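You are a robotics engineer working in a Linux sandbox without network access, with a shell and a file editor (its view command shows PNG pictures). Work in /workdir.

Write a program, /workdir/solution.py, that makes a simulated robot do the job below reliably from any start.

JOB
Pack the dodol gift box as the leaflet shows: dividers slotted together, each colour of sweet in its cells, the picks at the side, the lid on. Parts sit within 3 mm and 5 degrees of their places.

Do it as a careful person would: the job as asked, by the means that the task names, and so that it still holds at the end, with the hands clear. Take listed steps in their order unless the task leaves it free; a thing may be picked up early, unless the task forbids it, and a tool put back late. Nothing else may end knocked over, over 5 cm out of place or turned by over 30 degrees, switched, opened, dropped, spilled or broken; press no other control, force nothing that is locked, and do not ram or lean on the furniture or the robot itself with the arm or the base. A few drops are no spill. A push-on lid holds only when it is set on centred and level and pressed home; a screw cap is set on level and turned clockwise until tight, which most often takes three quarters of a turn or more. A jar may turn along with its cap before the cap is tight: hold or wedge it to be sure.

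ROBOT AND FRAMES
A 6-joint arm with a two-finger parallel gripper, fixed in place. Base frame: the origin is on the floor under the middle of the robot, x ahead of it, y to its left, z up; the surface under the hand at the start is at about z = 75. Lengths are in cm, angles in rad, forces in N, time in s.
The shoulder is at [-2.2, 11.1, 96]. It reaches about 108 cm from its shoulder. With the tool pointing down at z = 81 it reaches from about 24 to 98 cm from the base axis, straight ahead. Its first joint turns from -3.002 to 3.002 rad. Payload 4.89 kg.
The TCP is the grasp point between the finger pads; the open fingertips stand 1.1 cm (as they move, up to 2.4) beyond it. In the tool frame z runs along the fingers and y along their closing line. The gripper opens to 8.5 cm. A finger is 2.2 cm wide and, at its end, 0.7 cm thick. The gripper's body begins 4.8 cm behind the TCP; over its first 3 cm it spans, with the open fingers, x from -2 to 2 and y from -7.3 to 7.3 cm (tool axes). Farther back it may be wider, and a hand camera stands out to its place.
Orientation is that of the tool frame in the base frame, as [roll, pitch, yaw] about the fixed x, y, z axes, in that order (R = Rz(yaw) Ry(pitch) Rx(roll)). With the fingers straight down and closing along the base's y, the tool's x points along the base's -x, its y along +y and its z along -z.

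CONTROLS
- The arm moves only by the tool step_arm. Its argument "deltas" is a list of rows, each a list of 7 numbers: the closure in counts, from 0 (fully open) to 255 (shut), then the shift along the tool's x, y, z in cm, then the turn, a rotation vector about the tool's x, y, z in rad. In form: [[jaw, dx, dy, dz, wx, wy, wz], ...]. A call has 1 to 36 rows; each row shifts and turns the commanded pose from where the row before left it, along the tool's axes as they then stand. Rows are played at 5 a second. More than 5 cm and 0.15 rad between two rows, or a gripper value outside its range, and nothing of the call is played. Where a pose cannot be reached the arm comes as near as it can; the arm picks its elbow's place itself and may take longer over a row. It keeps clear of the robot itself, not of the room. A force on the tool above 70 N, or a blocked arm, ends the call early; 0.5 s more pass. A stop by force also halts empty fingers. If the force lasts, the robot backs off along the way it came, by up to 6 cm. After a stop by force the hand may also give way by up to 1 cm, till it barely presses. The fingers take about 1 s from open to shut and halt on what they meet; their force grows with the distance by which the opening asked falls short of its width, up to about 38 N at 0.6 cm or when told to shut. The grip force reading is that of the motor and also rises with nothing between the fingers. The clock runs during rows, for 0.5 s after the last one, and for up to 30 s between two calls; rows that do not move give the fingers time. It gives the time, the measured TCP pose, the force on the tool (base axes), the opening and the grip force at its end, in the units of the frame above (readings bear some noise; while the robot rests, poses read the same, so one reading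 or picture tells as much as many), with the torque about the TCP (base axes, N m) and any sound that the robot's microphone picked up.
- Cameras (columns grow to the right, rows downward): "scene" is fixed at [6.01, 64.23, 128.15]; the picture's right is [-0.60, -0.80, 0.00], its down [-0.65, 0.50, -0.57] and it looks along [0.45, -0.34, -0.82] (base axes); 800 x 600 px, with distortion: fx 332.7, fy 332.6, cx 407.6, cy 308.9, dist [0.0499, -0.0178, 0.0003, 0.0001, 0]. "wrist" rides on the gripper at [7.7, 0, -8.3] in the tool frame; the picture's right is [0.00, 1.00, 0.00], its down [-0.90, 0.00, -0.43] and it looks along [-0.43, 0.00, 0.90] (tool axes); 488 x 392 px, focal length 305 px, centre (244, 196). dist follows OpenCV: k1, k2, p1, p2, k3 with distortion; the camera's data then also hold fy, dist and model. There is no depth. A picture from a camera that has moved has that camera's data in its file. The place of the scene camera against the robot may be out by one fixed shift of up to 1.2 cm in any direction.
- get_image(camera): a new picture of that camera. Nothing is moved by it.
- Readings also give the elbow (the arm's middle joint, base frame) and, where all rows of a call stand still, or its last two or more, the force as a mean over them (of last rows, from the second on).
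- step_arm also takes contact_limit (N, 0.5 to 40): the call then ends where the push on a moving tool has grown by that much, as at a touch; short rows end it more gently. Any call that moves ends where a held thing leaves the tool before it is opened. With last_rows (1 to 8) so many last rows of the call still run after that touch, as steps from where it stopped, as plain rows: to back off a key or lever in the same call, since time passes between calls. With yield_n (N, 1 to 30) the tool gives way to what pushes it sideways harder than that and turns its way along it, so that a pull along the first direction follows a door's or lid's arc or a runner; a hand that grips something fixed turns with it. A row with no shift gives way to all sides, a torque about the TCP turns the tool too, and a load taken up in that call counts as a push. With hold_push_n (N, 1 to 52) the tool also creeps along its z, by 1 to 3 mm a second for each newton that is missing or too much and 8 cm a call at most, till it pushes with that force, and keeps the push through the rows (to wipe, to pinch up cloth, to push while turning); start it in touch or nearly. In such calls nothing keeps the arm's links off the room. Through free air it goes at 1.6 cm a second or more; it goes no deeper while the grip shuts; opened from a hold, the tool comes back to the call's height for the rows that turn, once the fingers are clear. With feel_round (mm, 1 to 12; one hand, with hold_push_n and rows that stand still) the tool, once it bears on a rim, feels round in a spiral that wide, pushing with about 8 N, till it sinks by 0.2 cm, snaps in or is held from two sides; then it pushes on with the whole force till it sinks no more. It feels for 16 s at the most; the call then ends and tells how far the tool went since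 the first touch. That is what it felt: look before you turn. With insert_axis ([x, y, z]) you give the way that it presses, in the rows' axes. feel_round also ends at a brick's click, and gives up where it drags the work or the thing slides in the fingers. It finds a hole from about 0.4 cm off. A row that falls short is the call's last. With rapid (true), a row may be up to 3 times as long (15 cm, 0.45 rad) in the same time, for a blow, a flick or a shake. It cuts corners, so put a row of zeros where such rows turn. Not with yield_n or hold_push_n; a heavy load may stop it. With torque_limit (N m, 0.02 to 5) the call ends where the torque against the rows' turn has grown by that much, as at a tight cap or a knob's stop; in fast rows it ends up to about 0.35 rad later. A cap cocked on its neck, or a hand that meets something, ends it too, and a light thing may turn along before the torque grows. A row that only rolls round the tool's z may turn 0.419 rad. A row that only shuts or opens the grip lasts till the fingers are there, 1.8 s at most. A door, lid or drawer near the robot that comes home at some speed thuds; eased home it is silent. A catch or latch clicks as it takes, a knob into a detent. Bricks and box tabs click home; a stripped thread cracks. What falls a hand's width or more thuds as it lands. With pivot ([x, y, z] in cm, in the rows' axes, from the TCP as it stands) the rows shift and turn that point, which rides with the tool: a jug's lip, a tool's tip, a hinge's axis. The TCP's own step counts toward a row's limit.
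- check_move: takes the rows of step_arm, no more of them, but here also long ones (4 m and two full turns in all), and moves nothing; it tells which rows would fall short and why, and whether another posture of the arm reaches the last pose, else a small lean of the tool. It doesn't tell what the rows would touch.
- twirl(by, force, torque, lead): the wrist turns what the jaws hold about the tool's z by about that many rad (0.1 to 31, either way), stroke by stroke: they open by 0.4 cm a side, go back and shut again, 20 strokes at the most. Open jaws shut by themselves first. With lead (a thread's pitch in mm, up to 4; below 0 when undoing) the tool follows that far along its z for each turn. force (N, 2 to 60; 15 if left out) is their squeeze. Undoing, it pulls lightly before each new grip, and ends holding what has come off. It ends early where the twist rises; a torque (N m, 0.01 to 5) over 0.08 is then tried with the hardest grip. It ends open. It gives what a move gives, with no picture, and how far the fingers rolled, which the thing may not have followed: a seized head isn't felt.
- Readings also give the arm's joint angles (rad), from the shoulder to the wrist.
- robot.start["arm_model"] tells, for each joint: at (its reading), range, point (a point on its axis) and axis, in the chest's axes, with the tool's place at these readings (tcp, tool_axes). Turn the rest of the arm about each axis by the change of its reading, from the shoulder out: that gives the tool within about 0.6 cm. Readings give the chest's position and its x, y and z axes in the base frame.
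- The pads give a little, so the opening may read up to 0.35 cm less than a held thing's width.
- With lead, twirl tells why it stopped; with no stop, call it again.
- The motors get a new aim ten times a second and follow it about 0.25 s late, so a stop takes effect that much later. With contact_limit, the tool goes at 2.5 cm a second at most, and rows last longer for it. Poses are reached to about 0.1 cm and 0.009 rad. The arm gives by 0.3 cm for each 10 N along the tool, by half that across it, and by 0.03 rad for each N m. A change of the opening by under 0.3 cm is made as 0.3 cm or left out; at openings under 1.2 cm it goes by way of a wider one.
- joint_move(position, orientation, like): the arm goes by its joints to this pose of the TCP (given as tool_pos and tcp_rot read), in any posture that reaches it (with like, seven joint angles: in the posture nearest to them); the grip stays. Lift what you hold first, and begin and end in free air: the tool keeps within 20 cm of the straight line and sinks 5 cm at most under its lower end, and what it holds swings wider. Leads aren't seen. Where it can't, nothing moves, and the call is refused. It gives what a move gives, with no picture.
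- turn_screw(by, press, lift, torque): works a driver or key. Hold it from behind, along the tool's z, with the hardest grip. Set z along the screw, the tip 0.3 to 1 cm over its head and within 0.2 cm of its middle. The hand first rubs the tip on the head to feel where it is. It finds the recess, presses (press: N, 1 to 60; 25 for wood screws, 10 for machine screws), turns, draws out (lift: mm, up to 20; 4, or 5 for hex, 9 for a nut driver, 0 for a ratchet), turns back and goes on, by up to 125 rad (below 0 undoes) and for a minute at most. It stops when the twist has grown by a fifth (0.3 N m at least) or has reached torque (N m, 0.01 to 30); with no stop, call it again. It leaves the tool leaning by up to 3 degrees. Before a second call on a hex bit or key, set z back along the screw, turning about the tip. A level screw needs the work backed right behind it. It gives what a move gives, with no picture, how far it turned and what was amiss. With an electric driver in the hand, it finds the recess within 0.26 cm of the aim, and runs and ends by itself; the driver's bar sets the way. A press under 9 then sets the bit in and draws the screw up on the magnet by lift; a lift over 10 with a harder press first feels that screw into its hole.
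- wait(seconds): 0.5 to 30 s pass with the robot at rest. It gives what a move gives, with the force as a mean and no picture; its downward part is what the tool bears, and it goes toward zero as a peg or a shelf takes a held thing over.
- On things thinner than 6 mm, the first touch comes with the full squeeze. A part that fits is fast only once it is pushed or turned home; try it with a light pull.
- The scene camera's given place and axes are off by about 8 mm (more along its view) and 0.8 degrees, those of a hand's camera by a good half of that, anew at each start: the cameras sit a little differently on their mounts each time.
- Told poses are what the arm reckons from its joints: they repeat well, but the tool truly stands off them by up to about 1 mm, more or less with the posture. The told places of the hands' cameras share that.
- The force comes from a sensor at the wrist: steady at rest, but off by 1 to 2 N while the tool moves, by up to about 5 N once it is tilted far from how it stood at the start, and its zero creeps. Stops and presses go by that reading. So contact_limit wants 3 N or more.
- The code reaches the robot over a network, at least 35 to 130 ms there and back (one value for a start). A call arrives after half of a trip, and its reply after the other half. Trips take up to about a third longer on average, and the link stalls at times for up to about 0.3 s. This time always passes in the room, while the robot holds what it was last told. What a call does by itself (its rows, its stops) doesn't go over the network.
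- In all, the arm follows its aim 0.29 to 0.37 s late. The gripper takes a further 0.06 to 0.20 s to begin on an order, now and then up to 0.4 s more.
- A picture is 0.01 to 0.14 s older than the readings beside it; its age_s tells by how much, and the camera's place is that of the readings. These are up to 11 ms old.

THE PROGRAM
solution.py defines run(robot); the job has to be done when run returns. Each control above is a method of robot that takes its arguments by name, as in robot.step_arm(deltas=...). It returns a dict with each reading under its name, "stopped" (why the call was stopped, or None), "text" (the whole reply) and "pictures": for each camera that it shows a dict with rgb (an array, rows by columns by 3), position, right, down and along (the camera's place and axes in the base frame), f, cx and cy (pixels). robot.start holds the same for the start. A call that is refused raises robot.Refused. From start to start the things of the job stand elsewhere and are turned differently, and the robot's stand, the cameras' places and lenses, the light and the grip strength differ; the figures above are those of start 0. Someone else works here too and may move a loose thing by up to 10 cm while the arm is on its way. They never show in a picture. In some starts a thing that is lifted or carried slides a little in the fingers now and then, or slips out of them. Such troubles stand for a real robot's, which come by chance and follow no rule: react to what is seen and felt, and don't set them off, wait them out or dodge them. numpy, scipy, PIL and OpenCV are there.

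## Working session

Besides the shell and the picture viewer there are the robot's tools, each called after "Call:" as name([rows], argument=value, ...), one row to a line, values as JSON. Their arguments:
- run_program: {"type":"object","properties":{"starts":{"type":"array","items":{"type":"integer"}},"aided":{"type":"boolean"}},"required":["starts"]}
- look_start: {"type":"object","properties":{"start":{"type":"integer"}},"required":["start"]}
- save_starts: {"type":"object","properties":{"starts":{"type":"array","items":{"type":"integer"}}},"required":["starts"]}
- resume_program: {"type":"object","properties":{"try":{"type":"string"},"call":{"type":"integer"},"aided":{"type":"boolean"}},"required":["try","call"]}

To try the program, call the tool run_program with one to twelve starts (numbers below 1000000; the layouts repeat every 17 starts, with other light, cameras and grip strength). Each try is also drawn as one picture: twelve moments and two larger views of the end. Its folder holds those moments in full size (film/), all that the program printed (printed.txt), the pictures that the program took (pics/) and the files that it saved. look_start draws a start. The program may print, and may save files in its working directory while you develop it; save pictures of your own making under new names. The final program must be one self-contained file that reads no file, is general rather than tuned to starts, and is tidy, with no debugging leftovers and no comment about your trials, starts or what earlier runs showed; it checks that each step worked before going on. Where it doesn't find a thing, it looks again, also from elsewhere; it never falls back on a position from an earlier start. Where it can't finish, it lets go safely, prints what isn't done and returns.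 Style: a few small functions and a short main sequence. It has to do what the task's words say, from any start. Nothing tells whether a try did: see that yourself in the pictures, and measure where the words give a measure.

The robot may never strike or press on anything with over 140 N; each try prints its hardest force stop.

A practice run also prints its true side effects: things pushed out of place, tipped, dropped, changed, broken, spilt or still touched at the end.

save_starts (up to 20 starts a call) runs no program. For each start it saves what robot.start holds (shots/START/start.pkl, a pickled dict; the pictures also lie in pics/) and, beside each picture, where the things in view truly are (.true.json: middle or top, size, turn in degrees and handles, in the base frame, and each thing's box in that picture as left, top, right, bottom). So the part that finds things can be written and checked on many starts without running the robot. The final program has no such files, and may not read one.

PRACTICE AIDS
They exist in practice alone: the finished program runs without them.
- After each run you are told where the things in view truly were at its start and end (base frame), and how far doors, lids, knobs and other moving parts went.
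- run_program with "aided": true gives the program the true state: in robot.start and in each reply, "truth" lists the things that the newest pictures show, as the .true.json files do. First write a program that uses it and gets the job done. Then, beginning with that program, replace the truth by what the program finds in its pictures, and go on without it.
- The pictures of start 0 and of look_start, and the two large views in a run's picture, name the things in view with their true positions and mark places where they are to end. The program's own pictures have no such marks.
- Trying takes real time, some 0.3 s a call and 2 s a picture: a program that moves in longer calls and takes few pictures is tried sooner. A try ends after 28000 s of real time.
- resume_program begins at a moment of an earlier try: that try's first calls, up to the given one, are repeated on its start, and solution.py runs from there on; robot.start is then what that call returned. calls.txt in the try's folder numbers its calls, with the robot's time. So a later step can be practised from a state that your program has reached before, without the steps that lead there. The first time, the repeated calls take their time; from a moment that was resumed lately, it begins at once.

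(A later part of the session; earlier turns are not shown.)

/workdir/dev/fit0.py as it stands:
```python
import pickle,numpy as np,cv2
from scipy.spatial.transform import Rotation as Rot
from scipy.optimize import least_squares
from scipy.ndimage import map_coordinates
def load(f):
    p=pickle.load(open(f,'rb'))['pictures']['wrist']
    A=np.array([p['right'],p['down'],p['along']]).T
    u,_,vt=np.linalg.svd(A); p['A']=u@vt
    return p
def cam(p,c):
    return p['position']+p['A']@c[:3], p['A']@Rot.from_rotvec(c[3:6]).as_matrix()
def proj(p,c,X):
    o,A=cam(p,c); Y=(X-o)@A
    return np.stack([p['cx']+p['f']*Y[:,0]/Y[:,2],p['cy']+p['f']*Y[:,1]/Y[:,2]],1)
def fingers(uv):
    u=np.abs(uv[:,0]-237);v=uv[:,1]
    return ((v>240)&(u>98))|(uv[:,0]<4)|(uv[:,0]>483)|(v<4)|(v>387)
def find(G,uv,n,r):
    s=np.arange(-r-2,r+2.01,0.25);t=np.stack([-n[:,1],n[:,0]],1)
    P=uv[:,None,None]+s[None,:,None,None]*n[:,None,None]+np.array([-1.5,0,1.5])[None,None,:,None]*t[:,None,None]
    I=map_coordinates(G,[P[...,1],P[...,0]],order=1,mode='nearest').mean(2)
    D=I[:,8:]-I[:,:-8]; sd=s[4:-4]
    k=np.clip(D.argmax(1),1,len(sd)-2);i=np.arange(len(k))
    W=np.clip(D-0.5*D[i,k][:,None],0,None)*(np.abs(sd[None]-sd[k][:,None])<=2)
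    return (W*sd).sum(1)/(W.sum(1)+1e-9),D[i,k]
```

```bash
cd /workdir; cat layouts.txt | head -330; ls runs; cat dev/mont.py; cat dev/rect.py
```

```text
== 0 [40.59, 42.01, 99.45] [3.14, 0.0, -3.14] [  6.01  64.23 128.15] [ 0.453  -0.3442 -0.8224] 332.7 [ 0.0499 -0.0178  0.0003  0.0001  0.    ] (600, 800, 3) 305.1 (392, 488, 3) [-0.0, 0.0, 96.01]
    red gift box           [61.3, 11.0, 77.0] [19.9, 17.4, 4.0] -87.0 0 
    slotted card divider   [46.5, 43.7, 76.8] [16.7, 0.3, 2.0] -90.0 0 
    slotted card divider   [50.5, 43.7, 76.8] [16.7, 0.3, 2.0] -90.0 0 
    slotted card divider   [54.5, 43.7, 76.8] [16.7, 0.3, 2.0] -90.0 180 
    slotted card divider   [58.5, 43.7, 76.8] [16.7, 0.3, 2.0] -90.0 180 
    brown soursop sweet    [73.6, 52.1, 77.3] [3.8, 3.8, 3.0] -19.0 0 
    brown soursop sweet    [64.0, 52.2, 77.3] [3.8, 3.8, 3.0] 51.0 0 
    brown soursop sweet    [51.7, -9.7, 77.3] [3.8, 3.8, 3.0] -90.0 0 
    green pandan sweet     [72.0, 39.4, 77.3] [3.8, 3.8, 3.0] 148.0 0 
    green pandan sweet     [66.1, 45.5, 77.3] [3.8, 3.8, 3.0] -10.0 0 
    green pandan sweet     [39.5, -18.3, 76.5] [3.8, 3.8, 3.0] 147.0 0 
    purple yam sweet       [70.2, 26.3, 76.5] [3.8, 3.8, 3.0] -41.0 0 
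    purple yam sweet       [64.0, 35.2, 77.3] [3.8, 3.8, 3.0] 145.0 0 
    purple yam sweet       [46.5, -28.3, 77.3] [3.8, 3.8, 3.0] 148.0 0 
    bamboo pick packet     [37.3, -1.8, 75.8] [13.0, 1.6, 1.6] -132.0 0 
    window lid             [66.7, -15.0, 77.9] [20.7, 18.2, 4.3] -90.0 0 
== 1 [26.03, 57.22, 106.14] [-3.142, 0.0, -3.142] [ 40.48  64.   144.05] [ 0.2174 -0.4458 -0.8683] 370.1 [ 0.0499 -0.0178  0.0003  0.0001  0.    ] (600, 800, 3) 305.1 (392, 488, 3) [-0.01, 0.01, 96.02]
    red gift box           [60.8, 13.2, 77.0] [19.9, 17.4, 4.0] -173.0 0 
    slotted card divider   [47.5, 44.2, 76.8] [16.7, 0.3, 2.0] -91.0 0 
    slotted card divider   [51.5, 44.1, 76.8] [16.7, 0.3, 2.0] -91.0 0 
    slotted card divider   [55.5, 44.0, 76.8] [16.7, 0.3, 2.0] -91.0 180 
    slotted card divider   [59.5, 43.9, 76.8] [16.7, 0.3, 2.0] -91.0 180 
    brown soursop sweet    [74.3, 54.4, 77.3] [3.8, 3.8, 3.0] 58.0 0 
    brown soursop sweet    [67.0, 58.6, 76.9] [3.8, 3.8, 3.0] -64.0 17 
    brown soursop sweet    [53.1, -5.5, 77.3] [3.8, 3.8, 3.0] -112.0 0 
    green pandan sweet     [71.5, 41.7, 77.3] [3.8, 3.8, 3.0] -29.0 0 
    green pandan sweet     [64.3, 48.2, 77.3] [3.8, 3.8, 3.0] 123.0 0 
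    green pandan sweet     [43.7, -17.1, 77.3] [3.8, 3.8, 3.0] -172.0 0 
    purple yam sweet       [73.5, 33.3, 77.3] [3.8, 3.8, 3.0] -130.0 0 
    purple yam sweet       [64.7, 35.3, 77.3] [3.8, 3.8, 3.0] 144.0 0 
    purple yam sweet       [46.8, -28.8, 77.1] [3.8, 3.8, 3.0] -113.0 28 
    bamboo pick packet     [42.9, -4.9, 76.2] [13.0, 1.6, 1.6] 97.0 9 
    window lid             [64.4, -17.7, 77.9] [20.7, 18.2, 4.3] -101.0 0 
== 2 [52.39, 19.92, 108.42] [3.142, 0.0, 3.141] [  6.6   49.06 128.74] [ 0.7135 -0.418  -0.5623] 416.4 [ 0.0499 -0.0178  0.0003  0.0001  0.    ] (600, 800, 3) 305.1 (392, 488, 3) [-0.01, 0.0, 95.99]
    red gift box           [68.0, 15.9, 77.0] [19.9, 17.4, 4.0] 4.0 0 
    slotted card divider   [61.5, 43.7, 76.8] [16.7, 0.3, 2.0] -90.0 0 
    slotted card divider   [65.5, 43.7, 76.8] [16.7, 0.3, 2.0] -90.0 0 
    slotted card divider   [69.5, 43.7, 76.8] [16.7, 0.3, 2.0] -90.0 180 
    slotted card divider   [73.5, 43.7, 76.8] [16.7, 0.3, 2.0] -90.0 180 
    brown soursop sweet    [86.0, 52.2, 77.3] [3.8, 3.8, 3.0] -90.0 0 
    brown soursop sweet    [79.0, 52.2, 77.3] [3.8, 3.8, 3.0] 51.0 0 
    brown soursop sweet    [66.0, -7.7, 77.3] [3.8, 3.8, 3.0] -168.0 0 
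    green pandan sweet     [87.8, 41.5, 77.3] [3.8, 3.8, 3.0] -2.0 0 
    green pandan sweet     [79.0, 43.7, 77.3] [3.8, 3.8, 3.0] 98.0 0 
    green pandan sweet     [54.0, -12.2, 76.5] [3.8, 3.8, 3.0] -41.0 0 
    purple yam sweet       [86.0, 35.2, 77.3] [3.8, 3.8, 3.0] 4.0 0 
    purple yam sweet       [77.0, 29.0, 76.9] [3.8, 3.8, 3.0] 113.0 19 
    purple yam sweet       [67.0, -25.8, 77.3] [3.8, 3.8, 3.0] 93.0 0 
    bamboo pick packet     [45.4, -10.4, 75.8] [13.0, 1.6, 1.6] 67.0 0 
    window lid             [80.0, -16.2, 77.9] [20.7, 18.2, 4.3] -90.0 0 
== 3 [52.03, 33.18, 109.24] [3.142, 0.002, -3.142] [  6.12  63.41 128.87] [ 0.4974 -0.7075 -0.5021] 344.0 [ 0.0499 -0.0178  0.0003  0.0001  0.    ] (600, 800, 3) 305.1 (392, 488, 3) [0.0, -0.0, 96.0]
    red gift box           [75.8, 5.9, 77.0] [19.9, 17.4, 4.0] 180.0 0 
    slotted card divider   [56.5, 38.7, 76.8] [16.7, 0.3, 2.0] -90.0 0 
    slotted card divider   [60.5, 38.7, 76.8] [16.7, 0.3, 2.0] -90.0 0 
    slotted card divider   [64.5, 38.7, 76.8] [16.7, 0.3, 2.0] -90.0 180 
    slotted card divider   [68.5, 38.7, 76.8] [16.7, 0.3, 2.0] -90.0 180 
    brown soursop sweet    [82.5, 51.4, 77.3] [3.8, 3.8, 3.0] -91.0 0 
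    brown soursop sweet    [74.0, 47.2, 77.3] [3.8, 3.8, 3.0] 51.0 0 
    brown soursop sweet    [60.8, -12.3, 77.3] [3.8, 3.8, 3.0] -169.0 0 
    green pandan sweet     [84.7, 40.5, 77.3] [3.8, 3.8, 3.0] -132.0 0 
    green pandan sweet     [77.6, 39.3, 77.3] [3.8, 3.8, 3.0] -169.0 0 
    green pandan sweet     [54.1, -18.0, 77.3] [3.8, 3.8, 3.0] -107.0 0 
    purple yam sweet       [82.9, 19.9, 76.5] [3.8, 3.8, 3.0] 57.0 0 
    purple yam sweet       [78.6, 30.2, 77.3] [3.8, 3.8, 3.0] 93.0 0 
    purple yam sweet       [54.7, -31.3, 77.3] [3.8, 3.8, 3.0] -67.0 0 
    bamboo pick packet     [51.0, -7.7, 76.2] [13.0, 1.6, 1.6] -67.0 7 
    window lid             [74.6, -21.1, 77.9] [20.7, 18.2, 4.3] -91.0 0 
== 4 [59.72, 2.03, 102.74] [3.142, 0.0, -3.14] [ 41.13  49.3  128.19] [ 0.5026 -0.3119 -0.8063] 339.9 [ 0.0499 -0.0178  0.0003  0.0001  0.    ] (600, 800, 3) 305.1 (392, 488, 3) [0.01, 0.01, 95.98]
    red gift box           [72.7, 26.4, 77.0] [19.9, 17.4, 4.0] 27.0 0 
    slotted card divider   [56.5, 58.7, 76.8] [16.7, 0.3, 2.0] -90.0 0 
    slotted card divider   [60.5, 58.7, 76.8] [16.7, 0.3, 2.0] -90.0 0 
    slotted card divider   [64.5, 58.7, 76.8] [16.7, 0.3, 2.0] -90.0 180 
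    slotted card divider   [68.5, 58.7, 76.8] [16.7, 0.3, 2.0] -90.0 180 
    brown soursop sweet    [82.1, 66.1, 77.3] [3.8, 3.8, 3.0] 89.0 0 
    brown soursop sweet    [73.8, 71.7, 77.3] [3.8, 3.8, 3.0] 97.0 0 
    brown soursop sweet    [59.6, 8.8, 77.3] [3.8, 3.8, 3.0] -102.0 0 
    green pandan sweet     [82.4, 57.2, 77.3] [3.8, 3.8, 3.0] -87.0 0 
    green pandan sweet     [74.0, 58.7, 77.3] [3.8, 3.8, 3.0] 98.0 0 
    green pandan sweet     [60.4, -2.6, 77.3] [3.8, 3.8, 3.0] -118.0 0 
    purple yam sweet       [84.0, 46.4, 77.3] [3.8, 3.8, 3.0] -111.0 0 
    purple yam sweet       [73.5, 42.8, 76.5] [3.8, 3.8, 3.0] 9.0 0 
    purple yam sweet       [53.4, -15.7, 77.1] [3.8, 3.8, 3.0] -114.0 28 
    bamboo pick packet     [51.3, -2.4, 76.3] [13.0, 1.6, 1.6] 121.0 8 
    window lid             [78.5, -10.1, 77.8] [20.7, 18.2, 4.3] 159.0 3 
== 5 [57.42, 26.87, 101.93] [-3.142, 0.0, -3.141] [ 23.21  63.89 128.47] [ 0.5406 -0.4933 -0.6814] 414.1 [ 0.0499 -0.0178  0.0003  0.0001  0.    ] (600, 800, 3) 305.1 (392, 488, 3) [0.01, -0.0, 96.0]
    red gift box           [53.3, 20.2, 77.0] [19.9, 17.4, 4.0] 117.0 0 
    slotted card divider   [47.0, 52.4, 76.8] [16.7, 0.3, 2.0] -91.0 0 
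    slotted card divider   [51.0, 52.4, 76.8] [16.7, 0.3, 2.0] -91.0 0 
    slotted card divider   [55.0, 52.3, 76.8] [16.7, 0.3, 2.0] -91.0 180 
    slotted card divider   [59.0, 52.3, 76.8] [16.7, 0.3, 2.0] -91.0 180 
    brown soursop sweet    [71.6, 60.6, 77.3] [3.8, 3.8, 3.0] -91.0 0 
    brown soursop sweet    [64.6, 60.7, 77.3] [3.8, 3.8, 3.0] 50.0 0 
    brown soursop sweet    [52.7, -0.7, 77.3] [3.8, 3.8, 3.0] -163.0 0 
    green pandan sweet     [72.4, 54.3, 77.3] [3.8, 3.8, 3.0] -144.0 0 
    green pandan sweet     [64.8, 50.8, 77.3] [3.8, 3.8, 3.0] 86.0 0 
    green pandan sweet     [51.3, -11.6, 77.3] [3.8, 3.8, 3.0] -122.0 0 
    purple yam sweet       [70.0, 23.0, 76.5] [3.8, 3.8, 3.0] -25.0 0 
    purple yam sweet       [64.2, 37.8, 77.0] [3.8, 3.8, 3.0] 106.0 22 
    purple yam sweet       [38.0, -16.6, 76.5] [3.8, 3.8, 3.0] -121.0 0 
    bamboo pick packet     [40.9, -3.8, 76.3] [13.0, 1.6, 1.6] 126.0 6 
    window lid             [65.3, -11.9, 77.9] [20.7, 18.2, 4.3] -91.0 0 
== 6 [12.12, 41.66, 100.14] [-3.141, 0.0, -3.142] [ 39.74  64.24 143.9 ] [-0.1158 -0.3356 -0.9349] 311.3 [ 0.0499 -0.0178  0.0003  0.0001  0.    ] (600, 800, 3) 305.1 (392, 488, 3) [-0.0, -0.01, 96.01]
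    red gift box           [74.3, 27.0, 77.0] [19.9, 17.4, 4.0] -103.0 0 
    slotted card divider   [56.5, 58.7, 76.8] [16.7, 0.3, 2.0] -90.0 0 
    slotted card divider   [60.5, 58.7, 76.8] [16.7, 0.3, 2.0] -90.0 0 
    slotted card divider   [64.5, 58.7, 76.8] [16.7, 0.3, 2.0] -90.0 180 
    slotted card divider   [68.5, 58.7, 76.8] [16.7, 0.3, 2.0] -90.0 180 
    brown soursop sweet    [79.6, 69.8, 77.3] [3.8, 3.8, 3.0] 76.0 0 
    brown soursop sweet    [72.1, 69.9, 77.3] [3.8, 3.8, 3.0] 83.0 0 
    brown soursop sweet    [59.0, 11.4, 77.3] [3.8, 3.8, 3.0] -156.0 0 
    green pandan sweet     [80.8, 61.1, 77.3] [3.8, 3.8, 3.0] 78.0 0 
    green pandan sweet     [71.8, 63.1, 77.3] [3.8, 3.8, 3.0] 90.0 0 
    green pandan sweet     [54.9, 3.6, 77.3] [3.8, 3.8, 3.0] 73.0 0 
    purple yam sweet       [77.1, 43.1, 76.5] [3.8, 3.8, 3.0] 149.0 0 
    purple yam sweet       [74.0, 50.2, 77.3] [3.8, 3.8, 3.0] 145.0 0 
    purple yam sweet       [59.9, -15.5, 77.0] [3.8, 3.8, 3.0] 103.0 25 
    bamboo pick packet     [40.7, 5.0, 75.8] [13.0, 1.6, 1.6] -174.0 0 
    window lid             [75.0, -1.2, 77.9] [20.7, 18.2, 4.3] -90.0 0 
== 7 [33.88, 45.82, 108.62] [3.141, 0.0, -3.142] [  6.84  64.15 129.04] [ 0.8198 -0.38   -0.4283] 380.2 [ 0.0499 -0.0178  0.0003  0.0001  0.    ] (600, 800, 3) 305.1 (392, 488, 3) [0.0, -0.0, 96.02]
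    red gift box           [70.4, 28.9, 77.0] [19.9, 17.4, 4.0] -85.0 0 
    slotted card divider   [56.5, 58.7, 76.8] [16.7, 0.3, 2.0] -90.0 0 
    slotted card divider   [60.5, 58.7, 76.8] [16.7, 0.3, 2.0] -90.0 0 
    slotted card divider   [64.5, 58.7, 76.8] [16.7, 0.3, 2.0] -90.0 180 
    slotted card divider   [68.5, 58.7, 76.8] [16.7, 0.3, 2.0] -90.0 180 
    brown soursop sweet    [83.2, 65.7, 77.3] [3.8, 3.8, 3.0] 60.0 0 
    brown soursop sweet    [76.2, 69.5, 77.3] [3.8, 3.8, 3.0] 166.0 0 
    brown soursop sweet    [59.5, 11.4, 77.3] [3.8, 3.8, 3.0] 145.0 0 
    green pandan sweet     [84.3, 57.7, 77.3] [3.8, 3.8, 3.0] -168.0 0 
    green pandan sweet     [74.0, 58.7, 77.3] [3.8, 3.8, 3.0] 98.0 0 
    green pandan sweet     [59.1, -6.9, 77.3] [3.8, 3.8, 3.0] -17.0 0 
    purple yam sweet       [78.7, 47.2, 77.3] [3.8, 3.8, 3.0] -145.0 0 
    purple yam sweet       [72.4, 44.0, 77.0] [3.8, 3.8, 3.0] -74.0 20 
    purple yam sweet       [61.0, -14.3, 77.3] [3.8, 3.8, 3.0] -21.0 0 
    bamboo pick packet     [47.5, 4.8, 75.8] [13.0, 1.6, 1.6] -126.0 0 
    window lid             [76.3, 0.9, 77.9] [20.7, 18.2, 4.3] -94.0 0 
== 8 [56.91, 23.82, 104.77] [-3.138, 0.003, -3.137] [ 23.39  49.18 128.43] [ 0.6152 -0.3679 -0.6973] 368.6 [ 0.0499 -0.0178  0.0003  0.0001  0.    ] (600, 800, 3) 305.1 (392, 488, 3) [-0.01, -0.01, 96.0]
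    red gift box           [67.4, 19.1, 77.0] [19.9, 17.4, 4.0] 158.0 0 
    slotted card divider   [51.5, 48.7, 76.8] [16.7, 0.3, 2.0] -90.0 0 
    slotted card divider   [55.5, 48.7, 76.8] [16.7, 0.3, 2.0] -90.0 0 
    slotted card divider   [59.5, 48.7, 76.8] [16.7, 0.3, 2.0] -90.0 180 
    slotted card divider   [63.5, 48.7, 76.8] [16.7, 0.3, 2.0] -90.0 180 
    brown soursop sweet    [79.2, 62.9, 77.1] [3.8, 3.8, 3.0] 125.0 28 
    brown soursop sweet    [69.1, 63.0, 77.1] [3.8, 3.8, 3.0] 13.0 26 
    brown soursop sweet    [56.1, -1.5, 77.3] [3.8, 3.8, 3.0] 17.0 0 
    green pandan sweet     [71.0, 55.1, 77.3] [3.8, 3.8, 3.0] 52.0 0 
    green pandan sweet     [69.0, 48.7, 77.3] [3.8, 3.8, 3.0] 98.0 0 
    green pandan sweet     [55.7, -15.1, 77.3] [3.8, 3.8, 3.0] -6.0 0 
    purple yam sweet       [77.6, 39.8, 77.3] [3.8, 3.8, 3.0] 144.0 0 
    purple yam sweet       [69.0, 40.2, 77.3] [3.8, 3.8, 3.0] 145.0 0 
    purple yam sweet       [48.5, -24.4, 77.0] [3.8, 3.8, 3.0] 122.0 25 
    bamboo pick packet     [43.2, -4.2, 76.3] [13.0, 1.6, 1.6] 171.0 4 
    window lid             [74.3, -16.6, 77.8] [20.7, 18.2, 4.3] 94.0 3 
== 9 [62.03, -11.8, 104.0] [-3.141, 0.0, -3.141] [ 41.05  49.08 128.24] [ 0.4698 -0.4074 -0.7831] 303.6 [ 0.0499 -0.0178  0.0003  0.0001  0.    ] (600, 800, 3) 305.1 (392, 488, 3) [0.01, 0.02, 95.99]
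    red gift box           [63.8, 13.7, 77.0] [19.9, 17.4, 4.0] -93.0 0 
    slotted card divider   [46.5, 43.7, 76.8] [16.7, 0.3, 2.0] -90.0 0 
    slotted card divider   [50.5, 43.7, 76.8] [16.7, 0.3, 2.0] -90.0 0 
    slotted card divider   [54.5, 43.7, 76.8] [16.7, 0.3, 2.0] -90.0 180 
    slotted card divider   [58.5, 43.7, 76.8] [16.7, 0.3, 2.0] -90.0 180 
    brown soursop sweet    [72.8, 53.3, 77.3] [3.8, 3.8, 3.0] -22.0 0 
    brown soursop sweet    [62.4, 51.2, 77.3] [3.8, 3.8, 3.0] 162.0 0 
    brown soursop sweet    [51.4, -2.0, 77.1] [3.8, 3.8, 3.0] 157.0 26 
    green pandan sweet     [71.0, 43.7, 77.3] [3.8, 3.8, 3.0] -43.0 0 
    green pandan sweet     [64.0, 43.7, 77.3] [3.8, 3.8, 3.0] 98.0 0 
    green pandan sweet     [51.0, -16.2, 77.3] [3.8, 3.8, 3.0] -121.0 0 
    purple yam sweet       [67.9, 34.7, 77.3] [3.8, 3.8, 3.0] 104.0 0 
    purple yam sweet       [61.9, 27.9, 76.5] [3.8, 3.8, 3.0] 11.0 0 
    purple yam sweet       [45.0, -31.0, 76.9] [3.8, 3.8, 3.0] 168.0 18 
    bamboo pick packet     [42.6, -2.9, 76.4] [13.0, 1.6, 1.6] 117.0 9 
    window lid             [65.0, -16.2, 77.9] [20.7, 18.2, 4.3] -90.0 0 
== 10 [34.36, 37.81, 109.97] [-3.142, 0.0, 3.141] [ 40.5   48.86 128.13] [ 0.222  -0.5078 -0.8324] 368.6 [ 0.0499 -0.0178  0.0003  0.0001  0.    ] (600, 800, 3) 305.1 (392, 488, 3) [-0.01, -0.01, 95.99]
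    red gift box           [66.9, 11.8, 77.0] [19.9, 17.4, 4.0] 13.0 0 
    slotted card divider   [51.1, 38.1, 76.8] [16.7, 0.3, 2.0] -87.0 0 
    slotted card divider   [55.1, 38.3, 76.8] [16.7, 0.3, 2.0] -87.0 0 
    slotted card divider   [59.1, 38.4, 76.8] [16.7, 0.3, 2.0] -87.0 180 
    slotted card divider   [63.1, 38.6, 76.8] [16.7, 0.3, 2.0] -87.0 180 
    brown soursop sweet    [76.7, 49.1, 77.3] [3.8, 3.8, 3.0] 105.0 0 
    brown soursop sweet    [67.1, 46.8, 77.3] [3.8, 3.8, 3.0] -1.0 0 
    brown soursop sweet    [57.4, -13.4, 77.3] [3.8, 3.8, 3.0] -170.0 0 
    green pandan sweet     [78.3, 41.3, 77.3] [3.8, 3.8, 3.0] -82.0 0 
    green pandan sweet     [69.0, 37.6, 77.3] [3.8, 3.8, 3.0] -157.0 0 
    green pandan sweet     [41.3, -13.1, 76.5] [3.8, 3.8, 3.0] -60.0 0 
    purple yam sweet       [77.2, 26.9, 77.3] [3.8, 3.8, 3.0] 60.0 0 
    purple yam sweet       [69.0, 30.4, 77.3] [3.8, 3.8, 3.0] 148.0 0 
    purple yam sweet       [43.7, -25.0, 76.5] [3.8, 3.8, 3.0] -50.0 0 
    bamboo pick packet     [56.3, -32.5, 76.6] [13.0, 1.6, 1.6] -79.0 0 
    window lid             [71.0, -22.4, 77.9] [20.7, 18.2, 4.3] -92.0 0 
== 11 [45.68, -12.71, 101.33] [3.14, 0.0, 3.14] [ 41.07  49.21 128.18] [ 0.4744 -0.3519 -0.8069] 310.1 [ 0.0499 -0.0178  0.0003  0.0001  0.    ] (600, 800, 3) 305.1 (392, 488, 3) [-0.0, 0.01, 95.99]
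    red gift box           [59.0, 12.2, 77.0] [19.9, 17.4, 4.0] 77.0 0 
    slotted card divider   [46.5, 43.7, 76.8] [16.7, 0.3, 2.0] -90.0 0 
    slotted card divider   [50.5, 43.7, 76.8] [16.7, 0.3, 2.0] -90.0 0 
    slotted card divider   [54.5, 43.7, 76.8] [16.7, 0.3, 2.0] -90.0 180 
    slotted card divider   [58.5, 43.7, 76.8] [16.7, 0.3, 2.0] -90.0 180 
    brown soursop sweet    [66.7, 51.2, 77.3] [3.8, 3.8, 3.0] -34.0 0 
    brown soursop sweet    [64.0, 58.2, 77.0] [3.8, 3.8, 3.0] -93.0 22 
    brown soursop sweet    [51.0, -7.7, 77.3] [3.8, 3.8, 3.0] -168.0 0 
    green pandan sweet     [73.8, 41.6, 77.3] [3.8, 3.8, 3.0] -155.0 0 
    green pandan sweet     [64.0, 43.7, 77.3] [3.8, 3.8, 3.0] 98.0 0 
    green pandan sweet     [38.5, -15.1, 76.5] [3.8, 3.8, 3.0] -91.0 0 
    purple yam sweet       [73.9, 32.4, 77.3] [3.8, 3.8, 3.0] -49.0 0 
    purple yam sweet       [64.7, 28.4, 76.8] [3.8, 3.8, 3.0] -123.0 15 
    purple yam sweet       [47.8, -30.6, 77.0] [3.8, 3.8, 3.0] -24.0 22 
    bamboo pick packet     [38.0, -1.9, 75.8] [13.0, 1.6, 1.6] 38.0 0 
    window lid             [65.0, -16.2, 77.9] [20.7, 18.2, 4.3] -90.0 0 
== 12 [12.96, 42.83, 109.86] [-3.141, 0.0, -3.14] [ 22.37  63.65 128.24] [ 0.1649 -0.6016 -0.7816] 360.6 [ 0.0499 -0.0178  0.0003  0.0001  0.    ] (600, 800, 3) 305.1 (392, 488, 3) [0.0, 0.01, 95.99]
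    red gift box           [60.8, 22.0, 77.0] [19.9, 17.4, 4.0] -11.0 0 
    slotted card divider   [51.7, 57.1, 76.8] [16.7, 0.3, 2.0] -96.0 0 
    slotted card divider   [55.7, 56.7, 76.8] [16.7, 0.3, 2.0] -96.0 0 
    slotted card divider   [59.6, 56.2, 76.8] [16.7, 0.3, 2.0] -96.0 180 
    slotted card divider   [63.6, 55.8, 76.8] [16.7, 0.3, 2.0] -96.0 180 
    brown soursop sweet    [77.0, 62.9, 77.3] [3.8, 3.8, 3.0] -96.0 0 
    brown soursop sweet    [70.0, 63.7, 77.3] [3.8, 3.8, 3.0] 45.0 0 
    brown soursop sweet    [52.2, 7.2, 76.9] [3.8, 3.8, 3.0] 135.0 19 
    green pandan sweet     [78.3, 51.5, 77.3] [3.8, 3.8, 3.0] 67.0 0 
    green pandan sweet     [70.7, 56.9, 77.3] [3.8, 3.8, 3.0] -95.0 0 
    green pandan sweet     [51.0, -7.6, 77.3] [3.8, 3.8, 3.0] -116.0 0 
    purple yam sweet       [76.2, 43.1, 77.3] [3.8, 3.8, 3.0] -153.0 0 
    purple yam sweet       [66.7, 37.8, 76.5] [3.8, 3.8, 3.0] -109.0 0 
    purple yam sweet       [48.4, -18.4, 77.3] [3.8, 3.8, 3.0] -31.0 0 
    bamboo pick packet     [40.7, -9.9, 76.3] [13.0, 1.6, 1.6] -145.0 5 
    window lid             [65.0, -6.5, 77.9] [20.7, 18.2, 4.3] -85.0 0 
== 13 [55.89, -4.25, 109.83] [-3.142, 0.0, 3.141] [ 23.01  48.87 144.34] [ 0.4496 -0.5027 -0.7383] 383.6 [ 0.0499 -0.0178  0.0003  0.0001  0.    ] (600, 800, 3) 305.1 (392, 488, 3) [-0.0, 0.0, 96.01]
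    red gift box           [59.5, 15.7, 77.0] [19.9, 17.4, 4.0] -6.0 0 
    slotted card divider   [47.7, 43.6, 76.8] [16.7, 0.3, 2.0] -90.0 0 
    slotted card divider   [51.7, 43.6, 76.8] [16.7, 0.3, 2.0] -90.0 0 
    slotted card divider   [55.7, 43.6, 76.8] [16.7, 0.3, 2.0] -90.0 180 
    slotted card divider   [59.7, 43.6, 76.8] [16.7, 0.3, 2.0] -90.0 180 
    brown soursop sweet    [75.2, 51.7, 77.3] [3.8, 3.8, 3.0] 0.0 0 
    brown soursop sweet    [65.2, 52.1, 77.3] [3.8, 3.8, 3.0] 51.0 0 
    brown soursop sweet    [51.8, -4.0, 77.3] [3.8, 3.8, 3.0] -165.0 0 
    green pandan sweet     [73.5, 40.5, 77.3] [3.8, 3.8, 3.0] -103.0 0 
    green pandan sweet     [64.1, 42.0, 77.3] [3.8, 3.8, 3.0] 152.0 0 
    green pandan sweet     [53.6, -16.7, 77.3] [3.8, 3.8, 3.0] 9.0 0 
    purple yam sweet       [73.8, 33.3, 77.3] [3.8, 3.8, 3.0] 98.0 0 
    purple yam sweet       [65.2, 31.3, 77.3] [3.8, 3.8, 3.0] -60.0 0 
    purple yam sweet       [51.2, -25.2, 77.3] [3.8, 3.8, 3.0] 130.0 0 
    bamboo pick packet     [44.2, -4.6, 76.5] [13.0, 1.6, 1.6] 113.0 13 
    window lid             [66.2, -11.9, 77.9] [20.7, 18.2, 4.3] -87.0 0 
== 14 [55.64, 32.34, 101.75] [-3.141, 0.0, 3.14] [ 22.59  49.38 143.92] [ 0.2599 -0.2746 -0.9258] 335.4 [ 0.0499 -0.0178  0.0003  0.0001  0.    ] (600, 800, 3) 305.1 (392, 488, 3) [0.01, 0.01, 95.99]
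    red gift box           [59.4, 17.9, 77.0] [19.9, 17.4, 4.0] -167.0 0 
    slotted card divider   [46.5, 52.8, 76.8] [16.7, 0.3, 2.0] -90.0 0 
    slotted card divider   [50.5, 52.8, 76.8] [16.7, 0.3, 2.0] -90.0 0 
    slotted card divider   [54.5, 52.8, 76.8] [16.7, 0.3, 2.0] -90.0 180 
    slotted card divider   [58.5, 52.8, 76.8] [16.7, 0.3, 2.0] -90.0 180 
    brown soursop sweet    [71.1, 61.2, 77.3] [3.8, 3.8, 3.0] -90.0 0 
    brown soursop sweet    [64.8, 67.0, 77.0] [3.8, 3.8, 3.0] 174.0 25 
    brown soursop sweet    [50.9, 1.8, 77.3] [3.8, 3.8, 3.0] 80.0 0 
    green pandan sweet     [71.9, 53.6, 77.3] [3.8, 3.8, 3.0] -5.0 0 
    green pandan sweet     [64.1, 58.0, 77.3] [3.8, 3.8, 3.0] -7.0 0 
    green pandan sweet     [40.2, 4.8, 76.5] [3.8, 3.8, 3.0] -145.0 0 
    purple yam sweet       [71.9, 41.0, 77.3] [3.8, 3.8, 3.0] 123.0 0 
    purple yam sweet       [65.6, 39.3, 77.3] [3.8, 3.8, 3.0] 14.0 0 
    purple yam sweet       [37.0, -13.5, 76.5] [3.8, 3.8, 3.0] 29.0 0 
    bamboo pick packet     [46.7, -9.1, 76.6] [13.0, 1.6, 1.6] -92.0 0 
    window lid             [65.8, -9.8, 77.9] [20.7, 18.2, 4.3] -92.0 0 
== 15 [55.89, -4.09, 106.18] [3.141, 0.0, 3.141] [ 40.38  48.93 144.07] [ 0.1695 -0.4792 -0.8612] 343.8 [ 0.0499 -0.0178  0.0003  0.0001  0.    ] (600, 800, 3) 305.1 (392, 488, 3) [0.02, -0.01, 95.99]
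== 16 [40.14, 42.43, 105.13] [-3.141, 0.0, -3.141] [ 41.19  63.97 144.4 ] [ 0.5311 -0.4601 -0.7115] 359.2 [ 0.0499 -0.0178  0.0003  0.0001  0.    ] (600, 800, 3) 305.1 (392, 488, 3) [-0.0, 0.01, 95.98]
    red gift box           [74.6, 12.3, 77.0] [19.9, 17.4, 4.0] 10.0 0 
    slotted card divider   [61.2, 42.9, 76.8] [16.7, 0.3, 2.0] -89.0 0 
    slotted card divider   [65.2, 43.0, 76.8] [16.7, 0.3, 2.0] -89.0 0 
    slotted card divider   [69.2, 43.1, 76.8] [16.7, 0.3, 2.0] -89.0 180 
    slotted card divider   [73.2, 43.1, 76.8] [16.7, 0.3, 2.0] -89.0 180 
    brown soursop sweet    [85.5, 51.9, 77.3] [3.8, 3.8, 3.0] -89.0 0 
    brown soursop sweet    [77.9, 58.0, 76.9] [3.8, 3.8, 3.0] -153.0 19 
    brown soursop sweet    [66.9, -5.8, 77.3] [3.8, 3.8, 3.0] 82.0 0 
    green pandan sweet     [88.7, 45.4, 77.3] [3.8, 3.8, 3.0] 160.0 0 
    green pandan sweet     [81.9, 42.3, 77.3] [3.8, 3.8, 3.0] 171.0 0 
    green pandan sweet     [52.9, -11.6, 76.5] [3.8, 3.8, 3.0] -93.0 0 
    purple yam sweet       [84.9, 28.3, 76.9] [3.8, 3.8, 3.0] 173.0 16 
    purple yam sweet       [78.8, 34.7, 77.3] [3.8, 3.8, 3.0] 146.0 0 
    purple yam sweet       [67.5, -27.5, 77.3] [3.8, 3.8, 3.0] -73.0 0 
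    bamboo pick packet     [58.9, -29.1, 75.8] [13.0, 1.6, 1.6] 95.0 0 
    window lid             [81.3, -15.5, 77.9] [20.7, 18.2, 4.3] 1.0 0 
002_start4
003_start0
004_start0
005_start0
006_start0
007_start0
import sys,cv2,pickle,numpy as np
def load(f):
    if f.endswith('.pkl'):
        r=pickle.load(open(f,'rb')); p=list(r['pictures'].values())[0]; return p['rgb'][...,::-1].copy()
    return cv2.imread(f)
def mont(fs,out,cols=2,s=1.5,label=True):
    ims=[load(f) if isinstance(f,str) else f for f in fs]
    ims=[cv2.resize(i,None,fx=s,fy=s,interpolation=cv2.INTER_CUBIC) for i in ims]
    h=max(i.shape[0] for i in ims);w=max(i.shape[1] for i in ims)
    rows=(len(ims)+cols-1)//cols
    M=np.zeros((rows*h,cols*w,3),np.uint8)
    for k,i in enumerate(ims):
        if label and isinstance(fs[k],str): cv2.putText(i,fs[k].split('/')[-1][:-4],(5,18),0,0.6,(0,255,255),2)
        M[k//cols*h:k//cols*h+i.shape[0],k%cols*w:k%cols*w+i.shape[1]]=i
    cv2.imwrite(out,M)
if __name__=='__main__':
    mont(sys.argv[4:],sys.argv[1],int(sys.argv[2]),float(sys.argv[3]))
from fit0 import *
def rect(p,c,o,ex,ey,xr,yr,s=100,tick=0.5,gain=1.0):
    xs=np.arange(xr[0],xr[1],1/s);ys=np.arange(yr[1],yr[0],-1/s)
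    X=np.array(o)+xs[None,:,None]*np.array(ex)+ys[:,None,None]*np.array(ey)
    uv=proj(p,c,X.reshape(-1,3)).reshape(len(ys),len(xs),2).astype(np.float32)
    im=cv2.remap(p['rgb'][...,::-1].copy(),uv[...,0],uv[...,1],cv2.INTER_CUBIC)
    im=np.clip(im*float(gain),0,255).astype(np.uint8)
    for a in np.arange(np.ceil(xr[0]/tick)*tick,xr[1],tick):
        for b in np.arange(np.ceil(yr[0]/tick)*tick,yr[1],tick):
            cv2.circle(im,(int(round((a-xr[0])*s)),int(round((yr[1]-b)*s))),1,(255,255,0),-1)
        if abs(a-round(a))<1e-6: cv2.putText(im,'%g'%a,(int((a-xr[0])*s)-5,12),0,0.45,(0,255,255),1)
    for b in np.arange(np.ceil(yr[0]),yr[1],1): cv2.putText(im,'%g'%b,(2,int((yr[1]-b)*s)+4),0,0.45,(0,255,255),1)
    return im
```

View /workdir/start0/pics/000_scene.png

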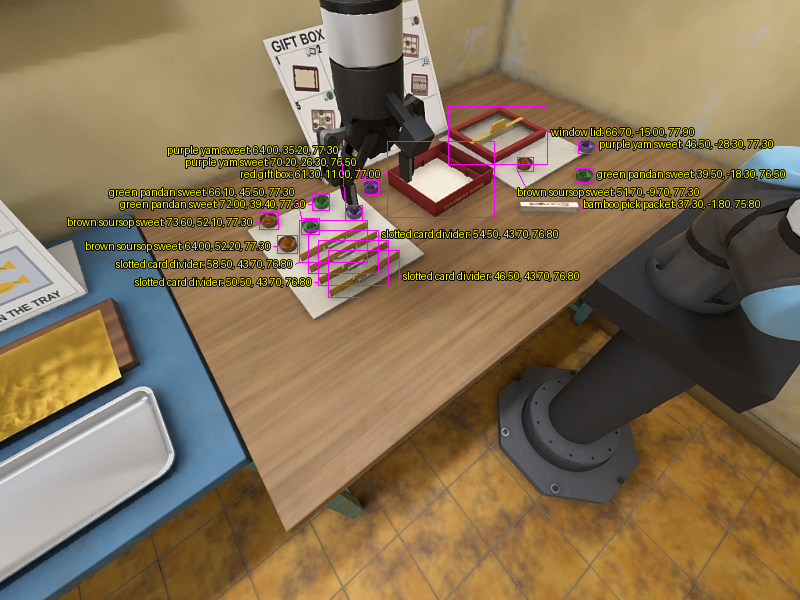

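```bash
cd /workdir; ls runs/003_start0 runs/007_start0 | head -120; python3 dev/mont.py v.png 3 1.2 runs/003_start0/leaflet.pkl runs/003_start0/box_top.pkl runs/007_start0/dpre0.pkl runs/007_start0/dlo2.pkl runs/007_start0/spre_green0.pkl runs/007_start0/sout_purple2.pkl
```

```text
runs/003_start0:
box_obl.pkl
box_obl2.pkl
box_top.pkl
calls.txt
div.pkl
div_top.pkl
film
film.png
jaw100.pkl
jaw150.pkl
jaw200.pkl
jaw225.pkl
jaw240.pkl
jaw255.pkl
jaw50.pkl
leaf_80.5_0.pkl
leaf_80.5_12.pkl
leaf_80.5_24.pkl
leaf_88_0.pkl
leaf_88_12.pkl
leaf_88_24.pkl
leaf_95_0.pkl
leaf_95_12.pkl
leaf_95_24.pkl
leaf_all.pkl
lid_obl.pkl
lid_top.pkl
pics
pk.pkl
printed.txt
solution.py
sweet.pkl
sweet_top.pkl

runs/007_start0:
calls.txt
dheld0.pkl
dheld1.pkl
dheld2.pkl
dheld3.pkl
dhi0.pkl
dhi1.pkl
dhi2.pkl
dhi3.pkl
din0.pkl
din1.pkl
din2.pkl
din3.pkl
dlo0.pkl
dlo1.pkl
dlo2.pkl
dlo3.pkl
dmid0.pkl
dmid1.pkl
dmid2.pkl
dmid3.pkl
dout0.pkl
dout1.pkl
dout2.pkl
dout3.pkl
dpre0.pkl
dpre1.pkl
dpre2.pkl
dpre3.pkl
film
film.png
lheld.pkl
lhi.pkl
lin.pkl
llo.pkl
lout.pkl
lpre.pkl
pheld.pkl
pics
plo.pkl
pout.pkl
ppre.pkl
printed.txt
sheld_brown0.pkl
sheld_brown1.pkl
sheld_brown2.pkl
sheld_green0.pkl
sheld_green1.pkl
sheld_green2.pkl
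sheld_purple0.pkl
sheld_purple1.pkl
sheld_purple2.pkl
slo_brown0.pkl
slo_brown1.pkl
slo_brown2.pkl
slo_green0.pkl
slo_green1.pkl
slo_green2.pkl
slo_purple0.pkl
slo_purple1.pkl
slo_purple2.pkl
solution.py
sout_brown0.pkl
sout_brown1.pkl
sout_brown2.pkl
sout_green0.pkl
sout_green1.pkl
sout_green2.pkl
sout_purple0.pkl
sout_purple1.pkl
sout_purple2.pkl
spre_brown0.pkl
spre_brown1.pkl
spre_brown2.pkl
spre_green0.pkl
spre_green1.pkl
spre_green2.pkl
spre_purple0.pkl
spre_purple1.pkl
spre_purple2.pklTraceback (most recent call last):
  File "/workdir/dev/mont.py", line 17, in <module>
    mont(sys.argv[4:],sys.argv[1],int(sys.argv[2]),float(sys.argv[3]))
    ~~~~^^^^^^^^^^^^^^^^^^^^^^^^^^^^^^^^^^^^^^^^^^^^^^^^^^^^^^^^^^^^^^
  File "/workdir/dev/mont.py", line 7, in mont
    ims=[load(f) if isinstance(f,str) else f for f in fs]
         ~~~~^^^
  File "/workdir/dev/mont.py", line 4, in load
    r=pickle.load(open(f,'rb')); p=list(r['pictures'].values())[0]; return p['rgb'][...,::-1].copy()
                  ~~~~^^^^^^^^
FileNotFoundError: [Errno 2] No such file or directory: 'runs/003_start0/leaflet.pkl'
```

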